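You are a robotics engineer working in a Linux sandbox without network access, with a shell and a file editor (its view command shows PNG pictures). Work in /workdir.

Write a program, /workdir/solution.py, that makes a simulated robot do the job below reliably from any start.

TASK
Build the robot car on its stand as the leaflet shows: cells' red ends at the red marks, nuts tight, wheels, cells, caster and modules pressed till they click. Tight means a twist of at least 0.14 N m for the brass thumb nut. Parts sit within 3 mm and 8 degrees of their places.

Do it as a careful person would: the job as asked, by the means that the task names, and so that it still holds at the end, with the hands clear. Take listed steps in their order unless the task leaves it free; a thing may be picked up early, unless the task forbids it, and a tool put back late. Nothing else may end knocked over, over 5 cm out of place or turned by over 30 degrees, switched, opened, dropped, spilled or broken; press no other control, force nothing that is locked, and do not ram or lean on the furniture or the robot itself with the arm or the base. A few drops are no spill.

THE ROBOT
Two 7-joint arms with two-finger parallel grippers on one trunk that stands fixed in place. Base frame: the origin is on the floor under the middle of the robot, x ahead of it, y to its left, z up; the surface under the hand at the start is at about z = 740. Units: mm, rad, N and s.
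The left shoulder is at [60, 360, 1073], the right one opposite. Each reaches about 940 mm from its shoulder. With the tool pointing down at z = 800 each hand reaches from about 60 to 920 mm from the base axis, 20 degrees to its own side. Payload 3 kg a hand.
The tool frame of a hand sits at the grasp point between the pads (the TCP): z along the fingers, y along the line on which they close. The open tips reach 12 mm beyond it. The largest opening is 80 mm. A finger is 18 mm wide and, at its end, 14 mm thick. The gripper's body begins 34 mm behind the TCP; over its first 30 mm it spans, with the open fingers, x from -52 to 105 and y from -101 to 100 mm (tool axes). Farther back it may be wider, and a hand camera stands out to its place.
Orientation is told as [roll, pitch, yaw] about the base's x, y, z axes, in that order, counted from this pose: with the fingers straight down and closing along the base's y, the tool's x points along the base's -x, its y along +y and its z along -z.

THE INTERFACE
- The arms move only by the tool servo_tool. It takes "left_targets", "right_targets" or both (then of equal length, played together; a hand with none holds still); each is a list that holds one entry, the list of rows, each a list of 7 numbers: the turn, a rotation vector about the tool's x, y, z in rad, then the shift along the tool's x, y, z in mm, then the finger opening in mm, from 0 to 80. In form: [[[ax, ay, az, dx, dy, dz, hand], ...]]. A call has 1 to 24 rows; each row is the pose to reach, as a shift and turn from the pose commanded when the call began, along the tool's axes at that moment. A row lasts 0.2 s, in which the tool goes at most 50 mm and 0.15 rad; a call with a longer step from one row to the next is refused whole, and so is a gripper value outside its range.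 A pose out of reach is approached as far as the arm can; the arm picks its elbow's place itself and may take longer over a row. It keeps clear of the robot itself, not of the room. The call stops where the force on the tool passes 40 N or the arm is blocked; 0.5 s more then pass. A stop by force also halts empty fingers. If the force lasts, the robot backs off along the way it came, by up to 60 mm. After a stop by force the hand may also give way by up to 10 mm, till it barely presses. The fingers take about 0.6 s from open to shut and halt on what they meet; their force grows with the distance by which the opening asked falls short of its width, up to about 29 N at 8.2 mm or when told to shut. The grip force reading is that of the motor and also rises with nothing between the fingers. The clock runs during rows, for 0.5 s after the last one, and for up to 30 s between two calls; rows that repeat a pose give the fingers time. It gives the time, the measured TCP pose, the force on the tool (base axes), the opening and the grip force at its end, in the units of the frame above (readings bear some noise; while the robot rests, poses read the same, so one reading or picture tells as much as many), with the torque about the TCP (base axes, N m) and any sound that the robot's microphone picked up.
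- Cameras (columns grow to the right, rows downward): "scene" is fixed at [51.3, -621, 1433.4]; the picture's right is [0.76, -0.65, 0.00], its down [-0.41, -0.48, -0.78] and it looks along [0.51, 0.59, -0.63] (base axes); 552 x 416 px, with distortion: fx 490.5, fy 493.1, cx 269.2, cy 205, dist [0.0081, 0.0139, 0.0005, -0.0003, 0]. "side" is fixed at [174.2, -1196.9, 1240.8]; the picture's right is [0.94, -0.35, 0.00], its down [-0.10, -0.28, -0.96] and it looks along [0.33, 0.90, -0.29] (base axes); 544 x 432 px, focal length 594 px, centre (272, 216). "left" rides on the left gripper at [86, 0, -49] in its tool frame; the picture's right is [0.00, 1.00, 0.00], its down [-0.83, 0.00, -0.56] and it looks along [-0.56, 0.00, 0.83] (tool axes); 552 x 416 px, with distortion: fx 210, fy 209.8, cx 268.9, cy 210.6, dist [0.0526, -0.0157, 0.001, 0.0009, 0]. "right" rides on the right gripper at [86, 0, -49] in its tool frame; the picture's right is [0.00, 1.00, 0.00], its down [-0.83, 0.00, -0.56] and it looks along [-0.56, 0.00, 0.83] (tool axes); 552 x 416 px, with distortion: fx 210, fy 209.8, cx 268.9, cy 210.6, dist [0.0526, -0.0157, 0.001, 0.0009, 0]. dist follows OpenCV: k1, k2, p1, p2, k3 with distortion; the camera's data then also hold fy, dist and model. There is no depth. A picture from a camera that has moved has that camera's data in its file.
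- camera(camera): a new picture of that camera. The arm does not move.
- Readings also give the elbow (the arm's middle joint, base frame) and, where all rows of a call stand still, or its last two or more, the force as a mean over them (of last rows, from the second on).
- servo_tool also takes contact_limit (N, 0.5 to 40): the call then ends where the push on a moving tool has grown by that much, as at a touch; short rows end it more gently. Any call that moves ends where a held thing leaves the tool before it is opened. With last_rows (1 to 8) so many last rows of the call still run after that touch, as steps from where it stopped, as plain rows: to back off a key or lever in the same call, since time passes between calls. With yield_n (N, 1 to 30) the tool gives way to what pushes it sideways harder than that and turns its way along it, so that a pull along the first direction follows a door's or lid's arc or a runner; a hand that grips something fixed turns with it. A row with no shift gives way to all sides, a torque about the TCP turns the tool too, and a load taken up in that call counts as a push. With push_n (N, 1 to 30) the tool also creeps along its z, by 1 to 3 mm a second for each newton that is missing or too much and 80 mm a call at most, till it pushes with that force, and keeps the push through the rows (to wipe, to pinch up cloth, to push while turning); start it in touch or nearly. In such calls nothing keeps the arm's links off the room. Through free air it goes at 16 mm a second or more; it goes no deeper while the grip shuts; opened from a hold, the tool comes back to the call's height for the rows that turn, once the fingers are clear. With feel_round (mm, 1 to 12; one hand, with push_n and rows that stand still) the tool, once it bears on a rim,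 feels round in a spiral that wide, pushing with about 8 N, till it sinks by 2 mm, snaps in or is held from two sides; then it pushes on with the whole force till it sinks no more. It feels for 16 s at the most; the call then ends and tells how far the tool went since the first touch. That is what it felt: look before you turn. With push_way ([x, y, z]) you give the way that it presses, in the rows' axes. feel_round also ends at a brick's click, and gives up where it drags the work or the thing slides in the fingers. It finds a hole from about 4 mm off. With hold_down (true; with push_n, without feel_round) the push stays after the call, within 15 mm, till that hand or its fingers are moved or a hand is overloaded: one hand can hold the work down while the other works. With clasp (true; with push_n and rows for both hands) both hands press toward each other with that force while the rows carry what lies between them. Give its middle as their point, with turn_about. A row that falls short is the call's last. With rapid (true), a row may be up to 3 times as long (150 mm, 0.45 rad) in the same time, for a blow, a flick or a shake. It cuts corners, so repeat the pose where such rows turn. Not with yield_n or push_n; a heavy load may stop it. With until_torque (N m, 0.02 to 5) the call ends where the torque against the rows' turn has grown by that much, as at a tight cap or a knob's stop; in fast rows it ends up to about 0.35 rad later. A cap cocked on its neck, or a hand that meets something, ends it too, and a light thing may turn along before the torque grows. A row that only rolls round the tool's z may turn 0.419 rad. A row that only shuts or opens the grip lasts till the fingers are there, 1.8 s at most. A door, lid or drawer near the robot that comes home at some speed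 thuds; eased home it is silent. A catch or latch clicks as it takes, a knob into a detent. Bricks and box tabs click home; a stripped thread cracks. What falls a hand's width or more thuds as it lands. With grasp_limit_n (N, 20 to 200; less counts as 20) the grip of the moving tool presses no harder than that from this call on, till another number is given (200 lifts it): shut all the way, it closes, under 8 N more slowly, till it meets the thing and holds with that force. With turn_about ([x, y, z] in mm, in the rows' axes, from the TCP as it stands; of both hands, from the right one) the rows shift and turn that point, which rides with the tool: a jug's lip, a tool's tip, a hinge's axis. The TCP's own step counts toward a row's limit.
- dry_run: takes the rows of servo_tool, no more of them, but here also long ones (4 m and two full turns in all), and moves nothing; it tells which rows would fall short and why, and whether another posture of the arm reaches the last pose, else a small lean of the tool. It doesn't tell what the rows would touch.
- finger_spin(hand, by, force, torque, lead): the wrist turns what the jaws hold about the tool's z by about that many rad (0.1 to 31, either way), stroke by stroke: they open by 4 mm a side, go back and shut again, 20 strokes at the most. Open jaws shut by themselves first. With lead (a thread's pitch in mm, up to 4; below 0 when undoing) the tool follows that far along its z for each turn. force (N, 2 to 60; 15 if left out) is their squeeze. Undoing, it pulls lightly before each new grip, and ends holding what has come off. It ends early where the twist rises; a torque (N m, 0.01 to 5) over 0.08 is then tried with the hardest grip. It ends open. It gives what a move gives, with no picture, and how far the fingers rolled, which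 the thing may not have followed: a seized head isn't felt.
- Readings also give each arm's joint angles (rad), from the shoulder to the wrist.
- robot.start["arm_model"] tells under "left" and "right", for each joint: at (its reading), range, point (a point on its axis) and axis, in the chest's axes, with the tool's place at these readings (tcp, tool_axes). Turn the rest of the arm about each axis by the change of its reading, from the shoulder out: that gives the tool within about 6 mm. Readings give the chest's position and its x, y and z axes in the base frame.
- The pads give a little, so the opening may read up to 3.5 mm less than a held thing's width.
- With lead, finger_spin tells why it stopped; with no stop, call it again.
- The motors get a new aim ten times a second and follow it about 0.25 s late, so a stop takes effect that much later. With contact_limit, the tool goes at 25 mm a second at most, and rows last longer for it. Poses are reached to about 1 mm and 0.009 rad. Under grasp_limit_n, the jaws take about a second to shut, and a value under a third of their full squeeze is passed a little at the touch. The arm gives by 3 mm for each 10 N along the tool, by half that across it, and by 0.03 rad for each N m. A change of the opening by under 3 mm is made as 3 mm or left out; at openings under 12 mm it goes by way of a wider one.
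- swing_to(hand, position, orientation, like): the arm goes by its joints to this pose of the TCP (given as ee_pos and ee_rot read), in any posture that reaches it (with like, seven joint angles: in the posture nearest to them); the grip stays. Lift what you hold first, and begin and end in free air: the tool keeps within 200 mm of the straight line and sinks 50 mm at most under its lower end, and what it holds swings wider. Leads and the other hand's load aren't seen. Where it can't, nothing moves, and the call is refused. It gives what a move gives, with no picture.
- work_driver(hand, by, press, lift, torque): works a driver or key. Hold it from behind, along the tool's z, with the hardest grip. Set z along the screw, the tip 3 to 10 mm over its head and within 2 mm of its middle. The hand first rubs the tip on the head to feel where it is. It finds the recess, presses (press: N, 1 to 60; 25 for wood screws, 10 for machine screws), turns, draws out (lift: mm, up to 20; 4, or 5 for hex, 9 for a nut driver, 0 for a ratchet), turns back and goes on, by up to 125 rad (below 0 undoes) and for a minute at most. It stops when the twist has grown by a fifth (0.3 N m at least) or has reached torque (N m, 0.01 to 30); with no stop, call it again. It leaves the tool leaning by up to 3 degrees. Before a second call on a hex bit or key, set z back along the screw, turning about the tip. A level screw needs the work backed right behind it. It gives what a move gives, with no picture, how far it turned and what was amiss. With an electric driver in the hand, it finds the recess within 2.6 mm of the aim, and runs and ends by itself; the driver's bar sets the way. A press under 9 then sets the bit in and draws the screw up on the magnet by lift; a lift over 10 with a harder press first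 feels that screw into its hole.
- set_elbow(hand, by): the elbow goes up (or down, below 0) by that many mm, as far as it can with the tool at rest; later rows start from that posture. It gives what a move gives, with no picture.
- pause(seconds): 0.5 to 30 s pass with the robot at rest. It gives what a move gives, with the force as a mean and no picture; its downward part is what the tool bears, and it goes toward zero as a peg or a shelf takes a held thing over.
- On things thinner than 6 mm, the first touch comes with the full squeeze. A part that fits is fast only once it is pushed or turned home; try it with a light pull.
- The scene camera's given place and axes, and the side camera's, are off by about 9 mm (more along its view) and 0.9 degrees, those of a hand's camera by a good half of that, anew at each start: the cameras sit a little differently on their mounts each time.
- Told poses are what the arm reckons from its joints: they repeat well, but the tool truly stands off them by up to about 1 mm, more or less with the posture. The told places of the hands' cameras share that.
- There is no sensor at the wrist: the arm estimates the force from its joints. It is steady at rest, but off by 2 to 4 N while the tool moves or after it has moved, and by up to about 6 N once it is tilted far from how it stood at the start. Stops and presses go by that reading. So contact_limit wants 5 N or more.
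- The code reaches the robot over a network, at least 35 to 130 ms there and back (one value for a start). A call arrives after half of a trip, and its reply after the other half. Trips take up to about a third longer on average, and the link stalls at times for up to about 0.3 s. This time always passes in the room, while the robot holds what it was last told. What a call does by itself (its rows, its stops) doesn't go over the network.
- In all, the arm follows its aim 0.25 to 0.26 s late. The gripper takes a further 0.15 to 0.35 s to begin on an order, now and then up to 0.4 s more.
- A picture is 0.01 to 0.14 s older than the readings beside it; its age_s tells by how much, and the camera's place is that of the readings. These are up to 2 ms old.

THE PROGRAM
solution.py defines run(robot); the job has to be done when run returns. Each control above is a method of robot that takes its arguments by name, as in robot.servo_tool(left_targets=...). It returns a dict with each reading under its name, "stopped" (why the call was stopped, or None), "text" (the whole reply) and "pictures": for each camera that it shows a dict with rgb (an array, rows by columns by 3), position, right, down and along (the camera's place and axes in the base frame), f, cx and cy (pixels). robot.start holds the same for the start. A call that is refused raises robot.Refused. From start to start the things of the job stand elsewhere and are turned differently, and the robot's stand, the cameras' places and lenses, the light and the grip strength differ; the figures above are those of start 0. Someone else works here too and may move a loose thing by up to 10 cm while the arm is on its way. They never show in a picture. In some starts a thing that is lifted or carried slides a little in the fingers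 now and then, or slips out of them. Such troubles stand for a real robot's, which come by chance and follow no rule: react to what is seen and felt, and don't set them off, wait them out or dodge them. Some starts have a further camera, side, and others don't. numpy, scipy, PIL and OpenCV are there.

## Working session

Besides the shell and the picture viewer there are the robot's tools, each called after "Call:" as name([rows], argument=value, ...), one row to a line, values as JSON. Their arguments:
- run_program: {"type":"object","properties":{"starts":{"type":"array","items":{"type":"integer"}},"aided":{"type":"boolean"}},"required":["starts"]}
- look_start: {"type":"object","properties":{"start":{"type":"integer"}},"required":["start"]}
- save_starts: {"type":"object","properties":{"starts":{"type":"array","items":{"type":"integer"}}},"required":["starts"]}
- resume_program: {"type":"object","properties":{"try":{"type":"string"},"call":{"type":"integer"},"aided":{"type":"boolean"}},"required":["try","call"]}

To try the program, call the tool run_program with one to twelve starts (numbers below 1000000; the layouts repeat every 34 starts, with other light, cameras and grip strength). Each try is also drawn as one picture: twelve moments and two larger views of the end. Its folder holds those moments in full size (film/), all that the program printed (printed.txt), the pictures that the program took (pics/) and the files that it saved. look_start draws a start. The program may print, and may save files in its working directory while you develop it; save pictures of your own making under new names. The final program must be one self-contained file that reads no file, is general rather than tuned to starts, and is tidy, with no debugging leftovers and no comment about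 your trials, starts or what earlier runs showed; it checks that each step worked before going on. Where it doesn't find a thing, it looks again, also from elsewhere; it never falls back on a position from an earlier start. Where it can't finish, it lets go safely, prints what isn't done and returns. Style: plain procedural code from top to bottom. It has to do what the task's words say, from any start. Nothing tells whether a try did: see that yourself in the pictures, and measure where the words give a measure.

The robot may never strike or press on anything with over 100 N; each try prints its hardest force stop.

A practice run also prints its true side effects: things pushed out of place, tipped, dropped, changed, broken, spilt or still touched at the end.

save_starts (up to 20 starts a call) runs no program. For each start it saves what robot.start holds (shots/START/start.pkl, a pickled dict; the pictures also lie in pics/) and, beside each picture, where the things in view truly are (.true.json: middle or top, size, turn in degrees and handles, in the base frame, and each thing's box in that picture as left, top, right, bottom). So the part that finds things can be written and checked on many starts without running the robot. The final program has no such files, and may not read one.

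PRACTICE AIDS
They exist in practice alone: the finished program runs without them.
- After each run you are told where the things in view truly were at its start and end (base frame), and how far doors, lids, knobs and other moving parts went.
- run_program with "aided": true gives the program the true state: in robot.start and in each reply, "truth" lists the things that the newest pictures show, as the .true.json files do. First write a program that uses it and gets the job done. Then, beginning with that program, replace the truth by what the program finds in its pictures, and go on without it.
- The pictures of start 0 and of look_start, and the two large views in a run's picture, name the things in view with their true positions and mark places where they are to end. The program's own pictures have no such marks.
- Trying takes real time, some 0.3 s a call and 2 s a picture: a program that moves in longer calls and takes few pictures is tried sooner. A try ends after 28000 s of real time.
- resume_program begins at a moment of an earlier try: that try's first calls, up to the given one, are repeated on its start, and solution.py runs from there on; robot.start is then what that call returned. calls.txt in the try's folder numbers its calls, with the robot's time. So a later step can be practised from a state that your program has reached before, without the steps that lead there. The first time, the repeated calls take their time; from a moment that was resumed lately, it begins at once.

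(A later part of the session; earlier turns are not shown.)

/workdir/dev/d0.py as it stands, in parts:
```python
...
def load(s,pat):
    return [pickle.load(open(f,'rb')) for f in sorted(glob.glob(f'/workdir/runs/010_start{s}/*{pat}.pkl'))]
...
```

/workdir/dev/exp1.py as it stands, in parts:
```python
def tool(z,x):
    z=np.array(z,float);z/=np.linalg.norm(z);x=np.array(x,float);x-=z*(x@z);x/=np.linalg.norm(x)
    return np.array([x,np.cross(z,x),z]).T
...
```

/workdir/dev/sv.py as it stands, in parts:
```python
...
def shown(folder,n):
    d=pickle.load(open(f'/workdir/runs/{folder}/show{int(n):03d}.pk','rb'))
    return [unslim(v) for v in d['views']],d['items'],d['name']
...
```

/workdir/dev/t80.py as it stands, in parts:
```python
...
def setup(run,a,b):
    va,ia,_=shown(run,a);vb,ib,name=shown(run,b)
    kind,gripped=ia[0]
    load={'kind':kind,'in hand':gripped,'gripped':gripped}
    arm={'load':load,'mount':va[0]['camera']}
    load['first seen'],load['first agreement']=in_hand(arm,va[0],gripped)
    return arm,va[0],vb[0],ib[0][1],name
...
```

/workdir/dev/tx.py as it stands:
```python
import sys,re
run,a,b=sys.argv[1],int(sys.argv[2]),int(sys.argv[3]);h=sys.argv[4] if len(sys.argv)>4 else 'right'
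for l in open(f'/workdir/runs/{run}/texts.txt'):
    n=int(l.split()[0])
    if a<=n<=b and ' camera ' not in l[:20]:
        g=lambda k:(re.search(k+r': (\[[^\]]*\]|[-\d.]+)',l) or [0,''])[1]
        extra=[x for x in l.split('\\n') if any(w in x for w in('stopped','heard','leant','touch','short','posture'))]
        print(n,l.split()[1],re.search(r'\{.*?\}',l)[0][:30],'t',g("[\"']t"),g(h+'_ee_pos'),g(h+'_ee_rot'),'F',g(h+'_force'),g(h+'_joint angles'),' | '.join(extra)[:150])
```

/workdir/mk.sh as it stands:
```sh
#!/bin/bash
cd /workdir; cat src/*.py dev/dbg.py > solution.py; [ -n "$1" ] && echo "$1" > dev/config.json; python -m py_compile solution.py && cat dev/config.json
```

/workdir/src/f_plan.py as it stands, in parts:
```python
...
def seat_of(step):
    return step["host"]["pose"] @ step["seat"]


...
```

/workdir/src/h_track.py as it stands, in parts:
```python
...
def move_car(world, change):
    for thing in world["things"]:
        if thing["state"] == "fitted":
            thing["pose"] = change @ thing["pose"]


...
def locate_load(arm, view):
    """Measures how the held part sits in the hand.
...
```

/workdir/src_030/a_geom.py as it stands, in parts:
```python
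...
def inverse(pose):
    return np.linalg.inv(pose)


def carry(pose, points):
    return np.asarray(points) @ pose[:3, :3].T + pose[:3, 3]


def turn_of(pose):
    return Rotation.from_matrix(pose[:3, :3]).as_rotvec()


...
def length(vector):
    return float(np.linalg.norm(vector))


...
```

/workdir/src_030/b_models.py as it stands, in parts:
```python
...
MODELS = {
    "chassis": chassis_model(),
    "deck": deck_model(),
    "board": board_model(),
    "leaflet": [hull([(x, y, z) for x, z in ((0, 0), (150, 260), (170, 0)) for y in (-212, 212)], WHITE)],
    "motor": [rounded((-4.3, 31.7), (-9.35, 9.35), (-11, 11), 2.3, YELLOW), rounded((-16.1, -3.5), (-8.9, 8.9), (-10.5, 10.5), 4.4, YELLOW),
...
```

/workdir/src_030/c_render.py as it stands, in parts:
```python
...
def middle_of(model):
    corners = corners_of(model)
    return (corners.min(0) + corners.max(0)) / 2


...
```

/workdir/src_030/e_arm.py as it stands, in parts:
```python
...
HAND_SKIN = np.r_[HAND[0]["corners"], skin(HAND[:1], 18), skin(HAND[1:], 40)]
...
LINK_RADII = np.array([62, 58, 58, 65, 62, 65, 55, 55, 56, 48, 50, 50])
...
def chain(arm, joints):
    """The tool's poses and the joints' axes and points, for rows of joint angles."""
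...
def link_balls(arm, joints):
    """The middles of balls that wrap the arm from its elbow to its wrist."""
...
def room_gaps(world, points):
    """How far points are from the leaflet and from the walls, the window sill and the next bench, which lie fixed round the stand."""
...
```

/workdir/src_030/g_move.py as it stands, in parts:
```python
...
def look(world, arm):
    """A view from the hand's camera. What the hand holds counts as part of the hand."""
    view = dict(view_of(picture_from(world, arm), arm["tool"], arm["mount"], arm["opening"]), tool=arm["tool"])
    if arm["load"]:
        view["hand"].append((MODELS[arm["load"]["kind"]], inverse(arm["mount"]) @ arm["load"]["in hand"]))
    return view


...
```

```bash
cd /workdir/dev; export OMP_NUM_THREADS=1 OPENBLAS_NUM_THREADS=1; cat d0.py | head -20; python - <<'E'
from t80 import *
locate_load.__globals__['rel']=lambda *a:0
for run,a,b in [('030_start84',29,30),('028_start65',24,25),('028_start70',89,90),('030_start80',110,111),('030_start95',122,123),('030_start83',113,114),('030_start80',71,72),('030_start95',21,22)]:
    arm,va,vb,got,name=setup(run,a,b);load=arm['load'];kind=load['kind']
    locate_load(arm,vb)
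    m=middle_of(MODELS[kind])
    f=lambda a,b:np.r_[carry(a,m)-carry(b,m),np.degrees(turn_of(a@inverse(b)))].round(1)
    print(run,name,f(got,load['gripped']),f(load['in hand'],load['gripped']))
w,t,calls=pickle.load(open('/workdir/runs/030_start84/world_0233.pk','rb'))
vs,items,_=shown('030_start84',32)
cell=min((x for x in w['things'] if x['kind']=='cell'),key=lambda x:length(x['pose'][:2,3]-(586,224)))
cell.update(pose=items[0][1],state='loose',clicks=w['clicks'],tries=1)
car=shown('030_start84',31)[1][0][1]
move_car(w,car@inverse(w['car']['pose']))
import os;os.makedirs('/workdir/runs/hack84',exist_ok=True)
pickle.dump((w,629.4,332),open('/workdir/runs/hack84/world_0332.pk','wb'))
print({k:list(a) for k,a in w['arms'].items()})
E
```

```text
import sys,glob,pickle,time,json
for f in sorted(glob.glob('/workdir/src/*.py')): exec(compile(open(f).read(),f,'exec'))
LOG=[]
def log(*a): LOG.append(a)
np.set_printoptions(precision=2,suppress=True,linewidth=170)
N=frame((86,0,-49),Rotation.from_matrix(np.array([[0,1,0],[-.8268,0,-.5625],[-.5625,0,.8268]]).T).as_matrix())
def load(s,pat):
    return [pickle.load(open(f,'rb')) for f in sorted(glob.glob(f'/workdir/runs/010_start{s}/*{pat}.pkl'))]
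def truth(s): return json.load(open(f'/workdir/shots/{s%34}/pics/000_scene.true.json'))['things']
from scipy.spatial.transform import Rotation as Rot
MOUNTS=pickle.load(open('/workdir/dev/mounts.pkl','rb'))
def V(s,pat): return [dict(view_of(p,frame(*p['tool']),MOUNTS[s,p['hand']],p['gap']),p=p) for p in load(s,pat)]
def tile(ims,out,W=1900):
    rows=[];cur=[]
    for i in ims:
        if cur and sum(c.shape[1] for c in cur)+i.shape[1]>W: rows.append(cur);cur=[]
        cur.append(i)
    rows.append(cur);R=[]
    W=max(sum(c.shape[1] for c in r) for r in rows)
    for r in rows:
030_start84 left cell [-2.9  0.4 -0.9 -0.2 -8.  -1. ] [-0.  -0.1  0.6  0.   1.3  0. ]
028_start65 left motor [ 0.5 -0.4  3.   1.5 11.2  0.1] [-0.  -0.2  0.4 -0.  -0.   0.1]
028_start70 left lamp [-3.3 -0.3  2.4  0.6 10.3 -0.3] [-0.  -0.2 -0.3  0.3  2.7 -0.2]
030_start80 sonar [ -1.7   0.1   0.6   0.1 -10.3   0.6] [-0.   0.2  0.2 -0.1  1.8  0. ]
030_start95 sonar [-2.  -0.1  0.4 -0.5 -9.8 -0.2] [-0.  -0.2 -0.1 -0.3 -0.7 -0.2]
030_start83 sonar [  1.2  -0.4  -2.2  -0.8 -11.3  -0.5] [-0.1 -0.1 -1.3 -0.2 -6.6  0. ]
030_start80 radio [ 1.2 -0.2  5.6  0.7 -1.3  0.2] [ 1.2 -0.2  5.6  0.7 -1.3  0.2]
030_start95 left motor [ 1.5 -0.6  6.8  1.   8.8 -2.3] [ 1.5 -0.6  6.8  1.   8.8 -2.3]
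{'left': ['side', 'sign', 'at', 'range', 'axes', 'points', 'tool at', 'mount', 'order', 'load', 'parked', 'parked balls', 'tool', 'joints', 'opening', 'force'], 'right': ['side', 'sign', 'at', 'range', 'axes', 'points', 'tool at', 'mount', 'order', 'load', 'parked', 'parked balls', 'tool', 'joints', 'opening', 'force']}
```

```bash
cd /workdir; python - <<'E'
import json
hack="""
t=min((x for x in world['things'] if x['kind']=='cell'),key=lambda x:length(x['pose'][:2,3]-(783,-6)))
a=world['arms']['left']; a['order']=80
t['seen before']=(a,a['joints'],[look(world,a)],seat_of(step))
"""
json.dump({"until":"right cell","resume":["hack84"],"final_look":0,"real":1500,"hack":hack},open('dev/config.json','w'))
E
sed -i "s/world.setdefault('nudges', 0); world.setdefault('seated'.*$/pass/" dev/dbg.py; ./mk.sh >/dev/null
```

```text
(no output)
```

Call:
resume_program(try="030_start84", call=332)

```text
start 84: the program ran to its end; ended at 656 s after 15 calls; force stops 0; side effects: none; picture: runs/031_start84/film.png
truly, at the start (base frame, mm): gear motor middle [711.0, 398.0, 751.0], turned 13.0 degrees; gear motor middle [574.0, -117.0, 751.0], turned 26.0 degrees; upper deck middle [781.0, 163.0, 762.0], turned -94.0 degrees; lithium cell middle [588.0, 369.0, 749.0], turned -141.0 degrees; lithium cell middle [585.0, 224.0, 749.0], turned 133.0 degrees; ball caster middle [805.0, 372.0, 754.0], turned -62.0 degrees; car wheel middle [880.0, 411.0, 750.0], turned -73.0 degrees; car wheel middle [807.0, -157.0, 750.0], turned -15.0 degrees; brass thumb nut middle [879.0, -145.0, 747.0], turned -16.0 degrees; brass thumb nut middle [740.0, -210.0, 747.0], turned -151.0 degrees; car controller middle [826.0, -362.0, 747.0], turned 125.0 degrees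; steering servo middle [700.0, -156.0, 747.0], turned 101.0 degrees; headlamp middle [723.0, -457.0, 746.0], turned 26.0 degrees; headlamp middle [899.0, -264.0, 746.0], turned -78.0 degrees; car buzzer middle [781.0, -233.0, 747.0], turned -10.0 degrees; radio module middle [847.0, -256.0, 744.0], turned -117.0 degrees
truly, at the end (base frame, mm): gear motor middle [711.0, 398.0, 751.0], turned 13.0 degrees; gear motor middle [574.0, -117.0, 751.0], turned 26.0 degrees; upper deck middle [781.0, 163.0, 762.0], turned -94.0 degrees; lithium cell middle [588.0, 369.0, 749.0], turned -141.0 degrees; lithium cell middle [784.0, -7.0, 776.0], turned -90.0 degrees; ball caster middle [690.0, -19.0, 767.0], turned -134.0 degrees; car wheel middle [880.0, 411.0, 750.0], turned -73.0 degrees; car wheel middle [807.0, -157.0, 750.0], turned -15.0 degrees; brass thumb nut middle [879.0, -145.0, 747.0], turned -16.0 degrees; brass thumb nut middle [740.0, -210.0, 747.0], turned -151.0 degrees; car controller middle [826.0, -362.0, 747.0], turned 125.0 degrees; steering servo middle [700.0, -156.0, 747.0], turned 101.0 degrees; headlamp middle [723.0, -457.0, 746.0], turned 26.0 degrees; headlamp middle [899.0, -264.0, 746.0], turned -78.0 degrees; car buzzer middle [781.0, -233.0, 747.0], turned -10.0 degrees; radio module middle [847.0, -256.0, 744.0], turned -117.0 degrees
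```

```bash
cd /workdir; cat runs/031_start84/log.txt | cut -c1-150; for s in 85 95; do grep -n -B6 -A6 "STOPPED.*40\|STOPPED.*force" runs/030_start$s/log.txt | cut -c1-210 | head -40; echo; done
```

```text
0 resumed /workdir/runs/hack84/world_0332.pk 371.00
332 === left cell t=629 cpu=0 real=652
339 touch (0.4 -0.1 8.6) (-1.9 0.3 1.7)
340   press 5 (0.0 0.0 0.0) (-0.7 -0.7 4.2) 0.00
341   press 9 (0.3 -0.1 -0.1) (-1.8 0.0 8.5) 0.00
342   press 13 (0.5 -0.3 -0.4) (-4.3 1.0 13.2) 0.00
343   press 17 (0.4 -0.2 -0.7) (-1.9 0.8 16.8) 0.00
344 SOUND heard: snap
344   press 21 (-0.5 -0.5 -8.7) (-9.7 2.7 21.5) 0.00
345   eased (-0.9 0.7 -8.4) (-1.3 -0.7 0.4)
345 pressed 0.23
347 DONE left cell
347 === right cell t=656 cpu=1 real=690
347 END t=656 cpu=1 real=690
341-632 find servo 0.94
342-632 found [0.1 -0.7 -0.0 | 1.2 0.8 0.3]
343-634 there 0.86 1.00
344-634 hover [0.1 -0.6 0.0 | 1.3 0.9 0.3]
345-634 show 56
346-637 down [0.2 -0.7 -0.3 | 0.2 0.1 -0.1] (-2.7 1.2 4.5)
347:638 STOPPED servo_tool stopped in row 1 (right hand): the force on the tool passed its limit at 40 N (the readings are from after the stop); the commanded pose is now the measured one
348-638 shut 30.10 31 [0.3 0.3 -0.3 | -0.2 0.1 -0.3] (-0.1 -0.8 3.3)
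349-640 first 0.67 [1.6 0.0 2.3 | -0.1 6.6 0.5]
350-640 show 57
351-643 STOPPED swing_to stopped (right hand): the held thing left the tool; the commanded pose is now the measured one
352-643 SOUND heard: thud
353-643 SETBACK it slipped out of the fingers

384-719   eased (0.0 0.3 -1.4) (3.0 -0.6 0.8)
385-722 DONE servo
386-722 === controller t=1418 cpu=102 real=2530
387-722 PLAN set right  lean -40>-40 w 52.6 cost 9 (933.0 -443.7 740.0) (400.0 -75.0 740.0)
388-732 find controller 0.99
389-732 found [-1.2 -1.8 -0.1 | -0.2 -0.3 0.5]
390:733 STOPPED servo_tool stopped in row 4 (right hand): the force on the tool passed its limit at 40 N (the readings are from after the stop); the commanded pose is now the measured one
391-733 SETBACK the hand was stopped on its way
392-742 find controller 1.00
393-742 PLAN set right  lean -46>-46 w 52.6 cost 10 (934.9 -442.5 740.0) (400.0 -75.0 740.0)
394-750 find controller 1.00
395-750 found [0.3 0.0 1.0 | -0.1 -0.1 0.2]
396-752 there 0.61 1.00
```

```bash
cd /workdir; export OMP_NUM_THREADS=1 OPENBLAS_NUM_THREADS=1; grep -n -B12 "^638 STOPPED" runs/030_start85/log.txt | head -7 | cut -c1-170; python dev/tx.py 030_start85 634 640 right | cut -c1-230; python dev/tx.py 030_start95 729 735 right | cut -c1-230; sed -n 396,404p runs/030_start95/log.txt | cut -c1-150; cd dev; python sv.py 030_start85 56 57 -z 3 -m 30
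```

```text
335-622 spin the twist at the wrist rose to the torque asked for 1.96 (0.7 -3.5 -0.1)
336-623 STOPPED finger_spin the twist at the wrist rose to the torque asked for
337-623 tighten the twist at the wrist rose to the torque asked for 0.04 (0.9 -3.4 -0.1)
338-625 DONE rear nut
339-625 === servo t=1214 cpu=92 real=2148
340-625 PLAN set right  lean 30>-55 w 31 cost 3 (674.8 -492.4 746.0) (400.0 135.0 740.0)
341-632 find servo 0.94
635 servo_tool {} t 1226.7 [667.9, -509.7, 772.0] [-0.005, -0.534, 1.229] F [-1.1, 0.5, 2.1] [-0.48, 0.737, 0.159, 1.841, 0.698, 0.702, -2.161] 
636 servo_tool {'contact_limit': 7} t 1228.5 [668.1, -509.3, 759.3] [-0.005, -0.546, 1.229] F [-0.3, 0.4, 1.6] [-0.489, 0.77, 0.169, 1.826, 0.709, 0.693, -2.18] 
637 servo_tool {'contact_limit': 7} t 1230.3 [668.4, -510.4, 755.3] [-0.012, -0.539, 1.234] F [-2.7, 1.2, 4.5] [-0.489, 0.777, 0.169, 1.826, 0.71, 0.679, -2.187] 
638 servo_tool {} t 1231.3 [667.5, -510.2, 755.2] [-0.009, -0.539, 1.24] F [-0.1, -0.8, 3.3] [-0.489, 0.777, 0.168, 1.824, 0.703, 0.688, -2.187] stopped in row 1 (right hand): the force on the tool passed its limit at 40 N (the re
639 servo_tool {} t 1232.8 [667.6, -510.2, 759.6] [-0.009, -0.539, 1.24] F [0.3, 0.6, 2.5] [-0.489, 0.768, 0.168, 1.827, 0.702, 0.693, -2.183] 
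730 servo_tool {} t 1433.2 [836.1, -376.3, 825.8] [0.0, 0.698, 2.77] F [-0.1, -1.5, 2.2] [0.298, 0.932, -0.417, 1.634, -0.391, -0.01, -2.227] 
732 servo_tool {} t 1434.8 [876.0, -445.4, 816.1] [0.002, 0.697, 2.77] F [2.0, -1.7, 1.9] [0.049, 1.042, -0.243, 1.391, -0.414, 0.066, -2.37] 
733 servo_tool {} t 1436.4 [918.6, -443.4, 790.0] [0.004, 0.695, 2.778] F [-1.5, -1.0, 3.5] [-0.023, 1.253, -0.148, 1.037, -0.386, 0.209, -2.445] stopped in row 4 (right hand): the force on the tool passed its limit at 40 N (the r
734 servo_tool {'contact_limit': 15} t 1439.0 [892.0, -443.1, 825.4] [0.005, 0.688, 2.779] F [0.9, -2.3, 1.4] [0.007, 1.065, -0.18, 1.302, -0.422, 0.14, -2.405] 
735 servo_tool {} t 1440.8 [891.4, -444.1, 825.2] [0.005, 0.688, 2.779] F [1.1, -2.1, 1.8] [0.005, 1.063, -0.18, 1.304, -0.424, 0.14, -2.407] 
752 there 0.61 1.00
752 hover [-0.0 -0.1 0.4 | -0.2 -0.3 0.3]
752 show 64
755 down [0.0 0.1 0.2 | -0.1 0.0 0.2] (1.1 -2.8 1.8)
756 shut 52.20 52.60 [0.2 0.4 0.2 | 0.2 0.0 -0.1] (1.0 -2.8 2.0)
758 first 0.58 [1.5 -0.1 -0.8 | -0.6 -0.2 -0.7]
758 show 65
765 load 0.81 px 1.14 [-0.7 -0.0 -0.1 | -1.0 1.0 -0.6] tight [-0.1 0.0 -0.4 | -0.9 0.6 -0.5]
767 set (0.0 -0.2 1.0) (2.3 0.1 0.7)
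```

View /workdir/v/s.png

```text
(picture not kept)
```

```bash
cd /workdir; cat src/e_arm.py
```

```text
# ---------------------------------------------------------------- the arms and the room they need

PALM = ((15, 92, -35), (20, 97, -42), (14, 102, -42), (21, 99, -97), (32, 25, -100), (12, 104, -120))
HAND = [hull([(sx * x, sy * y, z) for x, y, z in PALM for sx in (1, -1) for sy in (1, -1)], WHITE),
        box((-52, -20), (-17, 17), (-80, -45), BLACK), box((-25, 25), (0, 88), (-158, -105), WHITE),
        placed(DESIGN_MOUNT, box((-13, 13), (-7, 19.5), (-24.5, -2.5), BLACK)), box((20, 84), (-5, 5), (-95, -64), BLACK)]
HAND_SKIN = np.r_[HAND[0]["corners"], skin(HAND[:1], 18), skin(HAND[1:], 40)]
TIP_CORNERS = np.array([(s * x, y, z) for x, z in ((7.2, 12.3), (8.9, 9.3), (10.2, -23)) for s in (1, -1) for y in (-1, 1)])
DOWN = np.diag([-1.0, 1.0, -1.0])
LINK_RADII = np.array([62, 58, 58, 65, 62, 65, 55, 55, 56, 48, 50, 50])
LONGEST = 806
READY = np.array([0.3, -0.1, 0, 2.2, 0, 1.0, -0.4])


def arm_from(start, side):
    model = start["arm_model"][side]
    chest = frame(start["chest position"], np.array(start["chest axes"]).T)
    axes = np.array(model["axis"]) @ chest[:3, :3].T
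    arm = {"side": side, "sign": 1 if side == "left" else -1, "at": np.array(model["at"]), "range": np.array(model["range"]).T,
           "axes": axes / np.linalg.norm(axes, axis=1, keepdims=True), "points": carry(chest, model["point"]),
           "tool at": chest @ frame(model["tcp"], np.array(model["tool_axes"]).T), "mount": DESIGN_MOUNT, "order": 80.0, "load": None}
    parked = frame((330, 330 * arm["sign"], 1080), DOWN)
    arm["parked"] = solve_joints(arm, parked[None], np.array([[0, -0.9, 0, 2.8, 0, 1.3, 0]]))[0][0]
    arm["parked balls"] = np.r_[link_balls(arm, arm["parked"][None])[0], carry(parked, [(0, -50, -50), (0, 50, -50), (50, 0, -60)])]
    return arm


def other_arm(world, arm):
    return world["arms"]["left" if arm["side"] == "right" else "right"]


def is_parked(arm):
    return np.abs(arm["joints"] - arm["parked"]).max() < 0.1


def chain(arm, joints):
    """The tool's poses and the joints' axes and points, for rows of joint angles."""
    poses = np.tile(np.eye(4), (len(joints), 1, 1))
    turn, axes, points = poses[:, :3, :3], [], []
    for axis, point, change in zip(arm["axes"], arm["points"], (joints - arm["at"]).T[..., None, None]):
        axes.append(turn @ axis)
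        points.append(turn @ point + poses[:, :3, 3])
        across = cross_matrix(axis)
        turn[:] = turn @ (np.eye(3) + np.sin(change) * across + (1 - np.cos(change)) * (across @ across))
        poses[:, :3, 3] = points[-1] - turn @ point
    return poses @ arm["tool at"], np.stack(axes, 1), np.stack(points, 1)


def solve_joints(arm, tools, joints):
    """Joint angles for tool poses, from these first guesses, and which of them were reached."""
    low, high = arm["range"][0] + 0.12, arm["range"][1] - 0.12
    low[3] = 0.62
    joints, going = np.clip(joints, low, high), np.arange(len(joints))
    for _ in range(30):
        poses, axes, points = chain(arm, joints[going])
        turns = Rotation.from_matrix(tools[going, :3, :3] @ poses[:, :3, :3].transpose(0, 2, 1)).as_rotvec()
        errors = np.c_[(tools[going, :3, 3] - poses[:, :3, 3]) / 300, turns]
        slopes = np.concatenate([np.cross(axes, poses[:, None, :3, 3] - points) / 300, axes], 2)
        off = np.abs(errors).max(1) > 0.002
        going, errors, slopes = going[off], errors[off, :, None], slopes[off]
        if not len(going):
            break
        for _ in range(2):
            steps = (slopes @ np.linalg.solve(slopes.transpose(0, 2, 1) @ slopes + 0.001 * np.eye(6), errors))[..., 0]
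            slopes[(joints[going] <= low) & (steps < 0) | (joints[going] >= high) & (steps > 0)] = 0
        joints[going] = np.clip(joints[going] + steps / np.maximum(1, np.abs(steps).max(1, keepdims=True) / 0.5), low, high)
    return joints, ~np.isin(np.arange(len(joints)), going)


def link_balls(arm, joints):
    """The middles of balls that wrap the arm from its elbow to its wrist."""
    tools, axes, points = chain(arm, joints)
    wrist, back, aside = points[:, 5], axes[:, 4] * arm["sign"], axes[:, 5]
    forearm = [wrist + along * back + out * aside for along, out in ((350, 0), (270, 0), (180, 45), (90, 75), (0, 55), (0, 0))]
    elbow = [arm["points"][0] - 285 * arm["sign"] * axes[:, 2], points[:, 3] + 56 * axes[:, 3], points[:, 3] - 56 * axes[:, 3]]
    return np.stack(elbow + forearm + [tools[:, :3, 3] - along * tools[:, :3, 2] for along in (245, 190, 130)], 1)


def room_gaps(world, points):
    """How far points are from the leaflet and from the walls, the window sill and the next bench, which lie fixed round the stand."""
    if "leaflet" not in world:
        return np.full(points.shape[:-1], 100.0)
    x, y, z = np.moveaxis(points - world["car"]["pose"][:3, 3], -1, 0)
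    leaflet = depth_in(placed(world["leaflet"], MODELS["leaflet"][0]), points)
    sill = np.max([281 - x, y + 295, np.abs(z - 164) - 24], 0)
    return np.min([leaflet, 598 - y, 338 - x, sill, np.maximum(y + 620, 60 - x)], 0)


def risen(world, tools, rise):
    """Tool poses raised by so much. By the window sill they draw back toward the robot as they rise."""
    tools = shift(z=rise) @ tools
    if "leaflet" in world:
        x, y = (tools[..., :2, 3] - world["car"]["pose"][:2, 3]).T
        tools[..., 0, 3] -= rise * ramp(x, 190, 260) * (y < -200)
    return tools


def cloud_of(things):
    return np.concatenate([np.full((1, 3), -999.0)] + [carry(thing["pose"], SKINS[thing["kind"]]) for thing in things])


def arm_gaps(world, arm, joints, cloud):
    """How far the arm's links stay from the room, the things and the other arm, which is parked."""
    balls, others = link_balls(arm, joints), other_arm(world, arm)["parked balls"]
    gaps = [room_gaps(world, balls), balls[..., 2] - TABLE - 5, np.linalg.norm(balls[:, :, None] - others, axis=3).min(2) - 85]
    low = balls[..., 2] < cloud[:, 2].max() + 100
    gaps.append(np.full(low.shape, 200.0))
    gaps[-1][low] = cKDTree(cloud[::5]).query(balls[low], distance_upper_bound=120)[0]
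    return (np.min(gaps, 0) - LINK_RADII).min(1)


def tip_corners(opening):
    return TIP_CORNERS * (1, opening / 2 + 14, 1)


def table_gaps(tools, opening):
    """How far the hand stays above the table; its body needs more room than its fingertips."""
    heights = [(tools[:, 2, :3] @ points.T).min(1) for points in (tip_corners(opening), HAND_SKIN)]
    return np.minimum(heights[0], heights[1] - 2) + tools[:, 2, 3] - TABLE


def hand_gap(world, tool, opening, cloud, load=None):
    """How far the hand, and what it carries (kind, pose in the hand), stays from the room and from a cloud of points."""
    outline = carry(tool, np.r_[HAND_SKIN, tip_corners(opening)])
    gap = min(room_gaps(world, outline).min() - 3, 20)
    fingers = finger_models(round(opening, 1))
    groups = [(fingers[:4], 0), (fingers[4:], 0), (HAND[:3], 2), (HAND[3:], 2)]
    if load:
        corners = carry(load[1], SKINS[load[0]])
        groups.append(([box(*zip(corners.min(0), corners.max(0)), WHITE)], 0))
        outline = np.r_[outline, carry(tool, corners[::10])]
        gap = min(gap, carry(tool, corners)[:, 2].min() - TABLE, room_gaps(world, carry(tool, corners[::20])).min())
    points = carry(inverse(tool), within(cloud, outline, 25))
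    for bodies, margin in groups:
        near = within(points, corners_of(bodies), max(gap, 0) + margin)
        gap = min([gap] + [depth_in(body, near).min() - margin for body in bodies if len(near)])
    return gap


def wrists_of(arm, tools):
    """Where the wrist stands for each tool pose, seen from the shoulder."""
    return tools[:, :3, 3] - 210 * tools[:, :3, 2] - arm["points"][0]


def wrist_reach(arm, tools):
    return np.linalg.norm(wrists_of(arm, tools), axis=1)


def postures(world, arm, tools, cloud, rise):
    """For each tool pose: what the best posture costs (inf if none will do), and its joint angles when the tool has risen."""
    wrists = wrists_of(arm, tools)
    seeds = np.array([(-0.35 * elbow, 0.4, elbow, 1.8, 0, 1.0, roll) for elbow in (0, 0.9, -0.9) for roll in (-2.6, -0.8, 1.0)])
    joints = seeds + np.multiply.outer(-arm["sign"] * np.arctan2(wrists[:, 1], wrists[:, 0]), np.eye(7)[0])[:, None]
    goals = np.repeat(tools, len(seeds), 0)
    joints, reached = solve_joints(arm, goals, joints.reshape(-1, 7))
    lifted, cost = joints.copy(), np.full(len(joints), np.inf)
    if reached.any():
        lifted[reached], good = solve_joints(arm, risen(world, goals[reached], rise), joints[reached])
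        gaps = np.minimum(*(arm_gaps(world, arm, rows[reached], cloud) for rows in (joints, lifted)))
        spare = np.minimum(joints - arm["range"][0], arm["range"][1] - joints)[reached]
        strain = 3 * ramp(spare, 0.5, 0.12).sum(1) + 4 * ramp(joints[reached, 3], 1.05, 0.62)
        strain += np.abs(joints[reached]) @ (0, 0, 1, 0, 0.4, 0, 0)
        cost[reached] = np.where(good & (gaps > 5), strain + 5 * ramp(gaps, 35, 5), np.inf)
    best = cost.reshape(len(tools), -1).argmin(1) + len(seeds) * np.arange(len(tools))
    return cost[best], lifted[best]


def load_of(arm):
    return arm["load"] and (arm["load"]["kind"], arm["load"]["in hand"])


def posture_gaps(world, arm, joints, cloud):
    """How far the arm, the hand and its load stay from everything, for rows of joint angles."""
    tools = chain(arm, joints)[0]
    return np.min([arm_gaps(world, arm, joints, cloud) + 5, table_gaps(tools, arm["opening"]),
                   [hand_gap(world, tool, arm["opening"], cloud[::3], load_of(arm)) for tool in tools]], 0)


def swing_clear(world, arm, start, end, cloud):
    """Whether the arm can go by its joints from one posture to another."""
    gaps = posture_gaps(world, arm, np.linspace(start, end, 4 + int(np.abs(end - start).max() / 0.07)), cloud)
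    leaving, arriving = (gap - 2 + np.linspace(0, 40 - 8 * min(gap, 0), len(gaps)) for gap in gaps[[0, -1]])
    return (gaps >= np.minimum(18, np.minimum(leaving, arriving[::-1]))).all()


def ways_between(arm, start, end):
    """Postures to go by on the way to another: first raised ones, then any."""
    rises = []
    for height, inward in ((880, 0), (940, 0.1), (1000, 0.3), (1080, 0.5)):
        tools = chain(arm, np.array([start, end]))[0]
        tools[:, :2, 3] += inward * ((400, 200 * arm["sign"]) - tools[:, :2, 3])
        tools[:, 2, 3] = np.maximum(tools[:, 2, 3], height)
        raised, reached = solve_joints(arm, tools, np.array([start, end]))
        if reached.all():
            rises.append(raised)
            yield from ([raised[0]], [raised[1]], list(raised))
    yield from ([first, READY, last] for first, last in rises)
    random = np.random.default_rng(0)
    for count in (1, 2) * 120:
        shares = np.sort(random.uniform(0, 1, (count, 1)), 0)
        yield list(np.clip(random.normal(start + shares * (end - start), 0.3), arm["range"][0] + 0.2, arm["range"][1] - 0.2))


def route(world, arm, end, cloud):
    """Postures by which the arm can swing to a posture, or None."""
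    clear = (way for way in ways_between(arm, arm["joints"], end) if posture_gaps(world, arm, np.array(way), cloud).min() > 15)
    for way in itertools.chain([[]], clear):
        if all(swing_clear(world, arm, a, b, cloud) for a, b in zip([arm["joints"]] + way, way + [end])):
            return way + [end]
    return None
```

```bash
cd /workdir/dev; export OMP_NUM_THREADS=1 OPENBLAS_NUM_THREADS=1; cat ../src/g_move.py; python - <<'E'
from sv import *
w,t,c=pickle.load(open('/workdir/runs/030_start95/world_0722.pk','rb'))
arm=w['arms']['right'];car=w['car']['pose'][:3,3];print(car)
for J in ([0.049, 1.042, -0.243, 1.391, -0.414, 0.066, -2.37],[-0.023, 1.253, -0.148, 1.037, -0.386, 0.209, -2.445]):
    J=np.array([J]);tool=chain(arm,J)[0][0];print(tool[:3,3],tool[:3,2])
    b=link_balls(arm,J)[0];print((room_gaps(w,b)-LINK_RADII).round(0));print((b-car)[-5:].round(0))
    o=carry(tool,HAND_SKIN);g=room_gaps(w,o);k=g.argmin();print(g[k],HAND_SKIN[k],o[k]-car)
E
cd ..; grep -a "^73[2-3] " runs/030_start95/texts.txt | cut -c1-900 | tail -1
```

```text
# ---------------------------------------------------------------- moving and looking

class Setback(Exception):
    """Something did not go as planned, and the step has to be taken up anew."""


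class Surprise(Setback):
    """A setback that is not the plan's fault: a part has moved, or lies otherwise than thought."""


class Failure(Exception):
    """The job can't be carried on."""


def note(world, reply):
    """Takes in the robot's readings, the clicks that it heard, and the loss of a part from the fingers."""
    world["clicks"] += sum(line.count("snap") + line.count("click") for line in reply["text"].splitlines() if line.startswith("heard"))
    for side, arm in world["arms"].items():
        turn = Rotation.from_euler("xyz", reply[side + "_ee_rot"]).as_matrix() @ DOWN
        arm.update(tool=frame(reply[side + "_ee_pos"], turn), joints=np.array(reply[side + "_joint angles"]),
                   opening=reply[side + "_finger_gap"], force=np.array(reply[side + "_force"]))
    for arm in world["arms"].values():
        thing = arm["load"]
        if thing and arm["opening"] < narrowest(thing["kind"], thing["plan"]) - 5:
            arm["load"] = None
            thing.update(pose=arm["tool"] @ thing["in hand"], state="lost", sure=False)
            raise Surprise("it slipped out of the fingers")
    return reply


def order(world, control, **arguments):
    try:
        return note(world, getattr(world["robot"], control)(**arguments))
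    except world["robot"].Refused as refusal:
        raise Setback(f"the robot refused: {refusal}") from None


def play(world, arm, rows, **options):
    rows = [[float(value) for value in row] for row in rows]
    return order(world, "servo_tool", **{arm["side"] + "_targets": [rows]}, **options)


def glide(world, arm, goal, pace=35, **options):
    """Moves the tool along a straight line, by so many mm a row. Tells whether it was stopped by a touch."""
    while True:
        move = inverse(arm["tool"]) @ goal
        whole = np.r_[turn_of(move), move[:3, 3]]
        count = int(max(length(whole[3:]) / pace, length(whole[:3]) / 0.12)) + 1
        rows = [[*(whole * min(k, count) / count), arm["order"]] for k in range(1, min(count + 2, 25))]
        reply = play(world, arm, rows, **options)
        if reply["stopped"] and not options:
            raise Setback("the hand was stopped on its way")
        if count < 24 or reply["stopped"]:
            return bool(reply["stopped"])


def settle(world, arm, goal):
    """Glides to a pose, and once or twice more while the tool stands off it."""
    for _ in range(3):
        glide(world, arm, goal, pace=20)
        move = inverse(arm["tool"]) @ goal
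        if length(move[:3, 3]) < 0.45 and length(turn_of(move)) < 0.008:
            break


def has_room(world, arm, tool, opening, cloud):
    """Whether the hand can stand in a pose near by, with neither it nor the arm touching anything."""
    joints = solve_joints(arm, tool[None], arm["joints"][None])[0]
    gaps = hand_gap(world, tool, opening, cloud), table_gaps(tool[None], opening)[0], arm_gaps(world, arm, joints, cloud)[0]
    return min(gaps) > 0 and wrist_reach(arm, tool[None])[0] < LONGEST + 1


def lift(world, arm, height, pace=20):
    glide(world, arm, shift(z=height) @ arm["tool"], pace)


def set_fingers(world, arm, opening):
    opening = min(opening, 80.0)
    if opening != arm["order"] or opening > arm["opening"] + 2:
        arm["order"] = opening
        play(world, arm, [[0, 0, 0, 0, 0, 0, opening]] * 3)


def stages(arm, start, end):
    """Splits a swing till the tool keeps near the straight line in each part."""
    places = chain(arm, np.linspace(start, end, 9))[0][:, :3, 3]
    astray = np.linalg.norm(places - np.linspace(places[0], places[-1], 9), axis=1).max()
    if astray < 130 and places[:, 2].min() > min(places[0, 2], places[-1, 2]) - 30:
        return [end]
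    return stages(arm, start, (start + end) / 2) + stages(arm, (start + end) / 2, end)


def swing_by(world, arm, joints):
    """One swing by the joints. Tells whether the robot took it on."""
    tool = chain(arm, joints[None])[0][0]
    orientation = Rotation.from_matrix(tool[:3, :3] @ DOWN).as_euler("xyz")
    try:
        reply = world["robot"].swing_to(hand=arm["side"], position=tool[:3, 3].tolist(), orientation=orientation.tolist(),
                                        like=joints.tolist())
    except world["robot"].Refused:
        return False
    if note(world, reply)["stopped"]:
        raise Setback("the arm was stopped on its way")
    return True


def swing(world, arm, joints):
    """Takes the arm to a posture, clear of everything; the other arm makes room first."""
    other = other_arm(world, arm)
    if joints is not arm["parked"] and not is_parked(other):
        swing(world, other, other["parked"])
    for _ in range(6):
        way = route(world, arm, joints, cloud_without(world, None))
        if way is None:
            break
        postures_on_way = [stage for start, end in zip([arm["joints"]] + way, way) for stage in stages(arm, start, end)]
        refused = next((stage for stage in postures_on_way if not swing_by(world, arm, stage)), None)
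        if refused is None:
            return order(world, "pause", seconds=0.5)
        if any(glide(world, arm, tool, contact_limit=20) for tool in chain(arm, np.linspace(arm["joints"], refused, 9)[1:4])[0]):
            break
    raise Setback("no clear way for the arm")


def picture_from(world, arm):
    return world["robot"].camera(camera=arm["side"])["pictures"][arm["side"]]


def look(world, arm):
    """A view from the hand's camera. What the hand holds counts as part of the hand."""
    view = dict(view_of(picture_from(world, arm), arm["tool"], arm["mount"], arm["opening"]), tool=arm["tool"])
    if arm["load"]:
        view["hand"].append((MODELS[arm["load"]["kind"]], inverse(arm["mount"]) @ arm["load"]["in hand"]))
    return view


def two_views(world, arm, point):
    """A view of a point and, if there is room to step aside, a second one, so that its distance can be told."""
    views = [look(world, arm)]
    cloud = cloud_without(world, None)
    tools = np.array([shift(80 * np.cos(angle), 80 * np.sin(angle), 10) @ arm["tool"] for angle in np.arange(12) * np.pi / 6])
    joints, reached = solve_joints(arm, tools, np.tile(arm["joints"], (len(tools), 1)))
    rays = np.array([carry(inverse(tool @ arm["mount"]), point) for tool in [arm["tool"], *tools]])
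    ranges = np.linalg.norm(rays, axis=1)
    angles = np.arccos(rays[1:] @ rays[0] / ranges[1:] / ranges[0])
    shown = (rays[1:, 1] < 0.05 * rays[1:, 2]) & (rays[1:, 1] > -0.75 * rays[1:, 2])
    for k in np.argsort(-angles / ranges[1:] * np.where(shown, 1, 0.1)):
        if reached[k] and arm_gaps(world, arm, joints[k:k + 1], cloud)[0] > 10 and np.abs(joints[k] - arm["joints"]).max() < 0.55:
            path = np.linspace(tools[k], arm["tool"], 7, endpoint=False)
            if all(hand_gap(world, tool, arm["opening"], cloud, load_of(arm)) > 10 for tool in path):
                home = arm["tool"]
                glide(world, arm, tools[k])
                views.append(look(world, arm))
                glide(world, arm, home)
                break
    return views


def look_at(world, point, distance, cost_of):
    """Two views of a point from about this distance, by whichever hand gets there most easily; none if neither can.

    cost_of tells how bad it is to look in a given direction.
    """
    cloud, tools, options = cloud_without(world, None), [], []
    for yaw, pitch in itertools.product(range(0, 360, 30), (10, 25, -30)):
        tool = spin(Z, yaw) @ spin(Y, pitch) @ frame(turn=DOWN)
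        tool = frame(point - carry(tool @ DESIGN_MOUNT, (0, -0.2 * distance, distance))) @ tool
        raised = (shift(z=height) @ tool for height in (0, 12, 24, 36))
        tools += itertools.islice((tool for tool in raised if min(hand_gap(world, tool, opening, cloud) for opening in (40, 80)) > 10), 1)
    for arm in world["arms"].values():
        turns = np.array([length(turn_of(inverse(arm["tool"]) @ tool)) + cost_of((tool @ DESIGN_MOUNT)[:3, 2]) for tool in tools])
        options.append((*best_pose(world, arm, tools, 80, cloud, turns + 2 * is_parked(arm), rise=0), arm))
    cost, _, joints, arm = min(options, key=lambda option: option[0])
    if cost == np.inf or route(world, arm, joints, cloud) is None:
        return []
    set_fingers(world, arm, 80)
    swing(world, arm, joints)
    return two_views(world, arm, point)
[675.62 -70.56 766.32]
[ 876.44 -445.38  816.48] [ 0.6  -0.24 -0.77]
[367. 323. 308. 261. 248. 265. 252. 169. 169. 173. 122.  82.]
[[  -3. -318.  144.]
 [  10. -366.  168.]
 [  54. -317.  238.]
 [  87. -330.  196.]
 [ 123. -344.  150.]]
39.89436082011491 [ 98.1   -7.34 -54.34] [ 241.11 -382.31  154.81]
[ 919.24 -443.09  790.56] [ 0.6  -0.23 -0.77]
[343. 308. 296. 246. 238. 262. 204. 118. 119. 124.  72.  65.]
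[[  41. -310.  118.]
 [  51. -359.  140.]
 [  97. -316.  213.]
 [ 130. -329.  170.]
 [ 166. -343.  124.]]
8.634011977634714 [ 96.51  -6.13 -71.48] [ 272.37 -376.93  140.93]
733 servo_tool real=1.9 pics=[] {} "t: 1436.4\nleft_ee_pos: [330.2, 330.0, 1080.5]\nleft_ee_rot: [0.0, -0.004, 0.002]\nleft_force: [-0.7, 0.4, 2.0]\nleft_moment: [-0.05, -0.06, 0.14]\nleft_finger_gap: 50.8\nleft_gripper_force: 0.1\nleft_joint angles: [0.04, -0.948, 0.061, 2.824, 0.051, 1.26, 0.063]\nleft_elbow: [-147.9, 363.9, 1324.1]\nright_ee_pos: [918.6, -443.4, 790.0]\nright_ee_rot: [0.004, 0.695, 2.778]\nright_force: [-1.5, -1.0, 3.5]\nright_moment: [-0.03, -0.3, -0.01]\nright_finger_gap: 60.3\nright_gripper_force: 0.0\nright_joint angles: [-0.023, 1.253, -0.148, 1.037, -0.386, 0.209, -2.445]\nright_elbow: [384.8, -380.0, 1094.1]\nright joints allow a turn about the tool's z of: [5.236, -1.396]\nchest position: [0.1, 0.1, 1073.1]\nchest axes: [[1.0, 0.0, 0.0001], [0.0, 1.0, 0.0], [-0.0001, 0.0, 1.0]]\nstops so far: 1, the hardest at 40 N\nstopped in row 4 (right hand): the force on 
```

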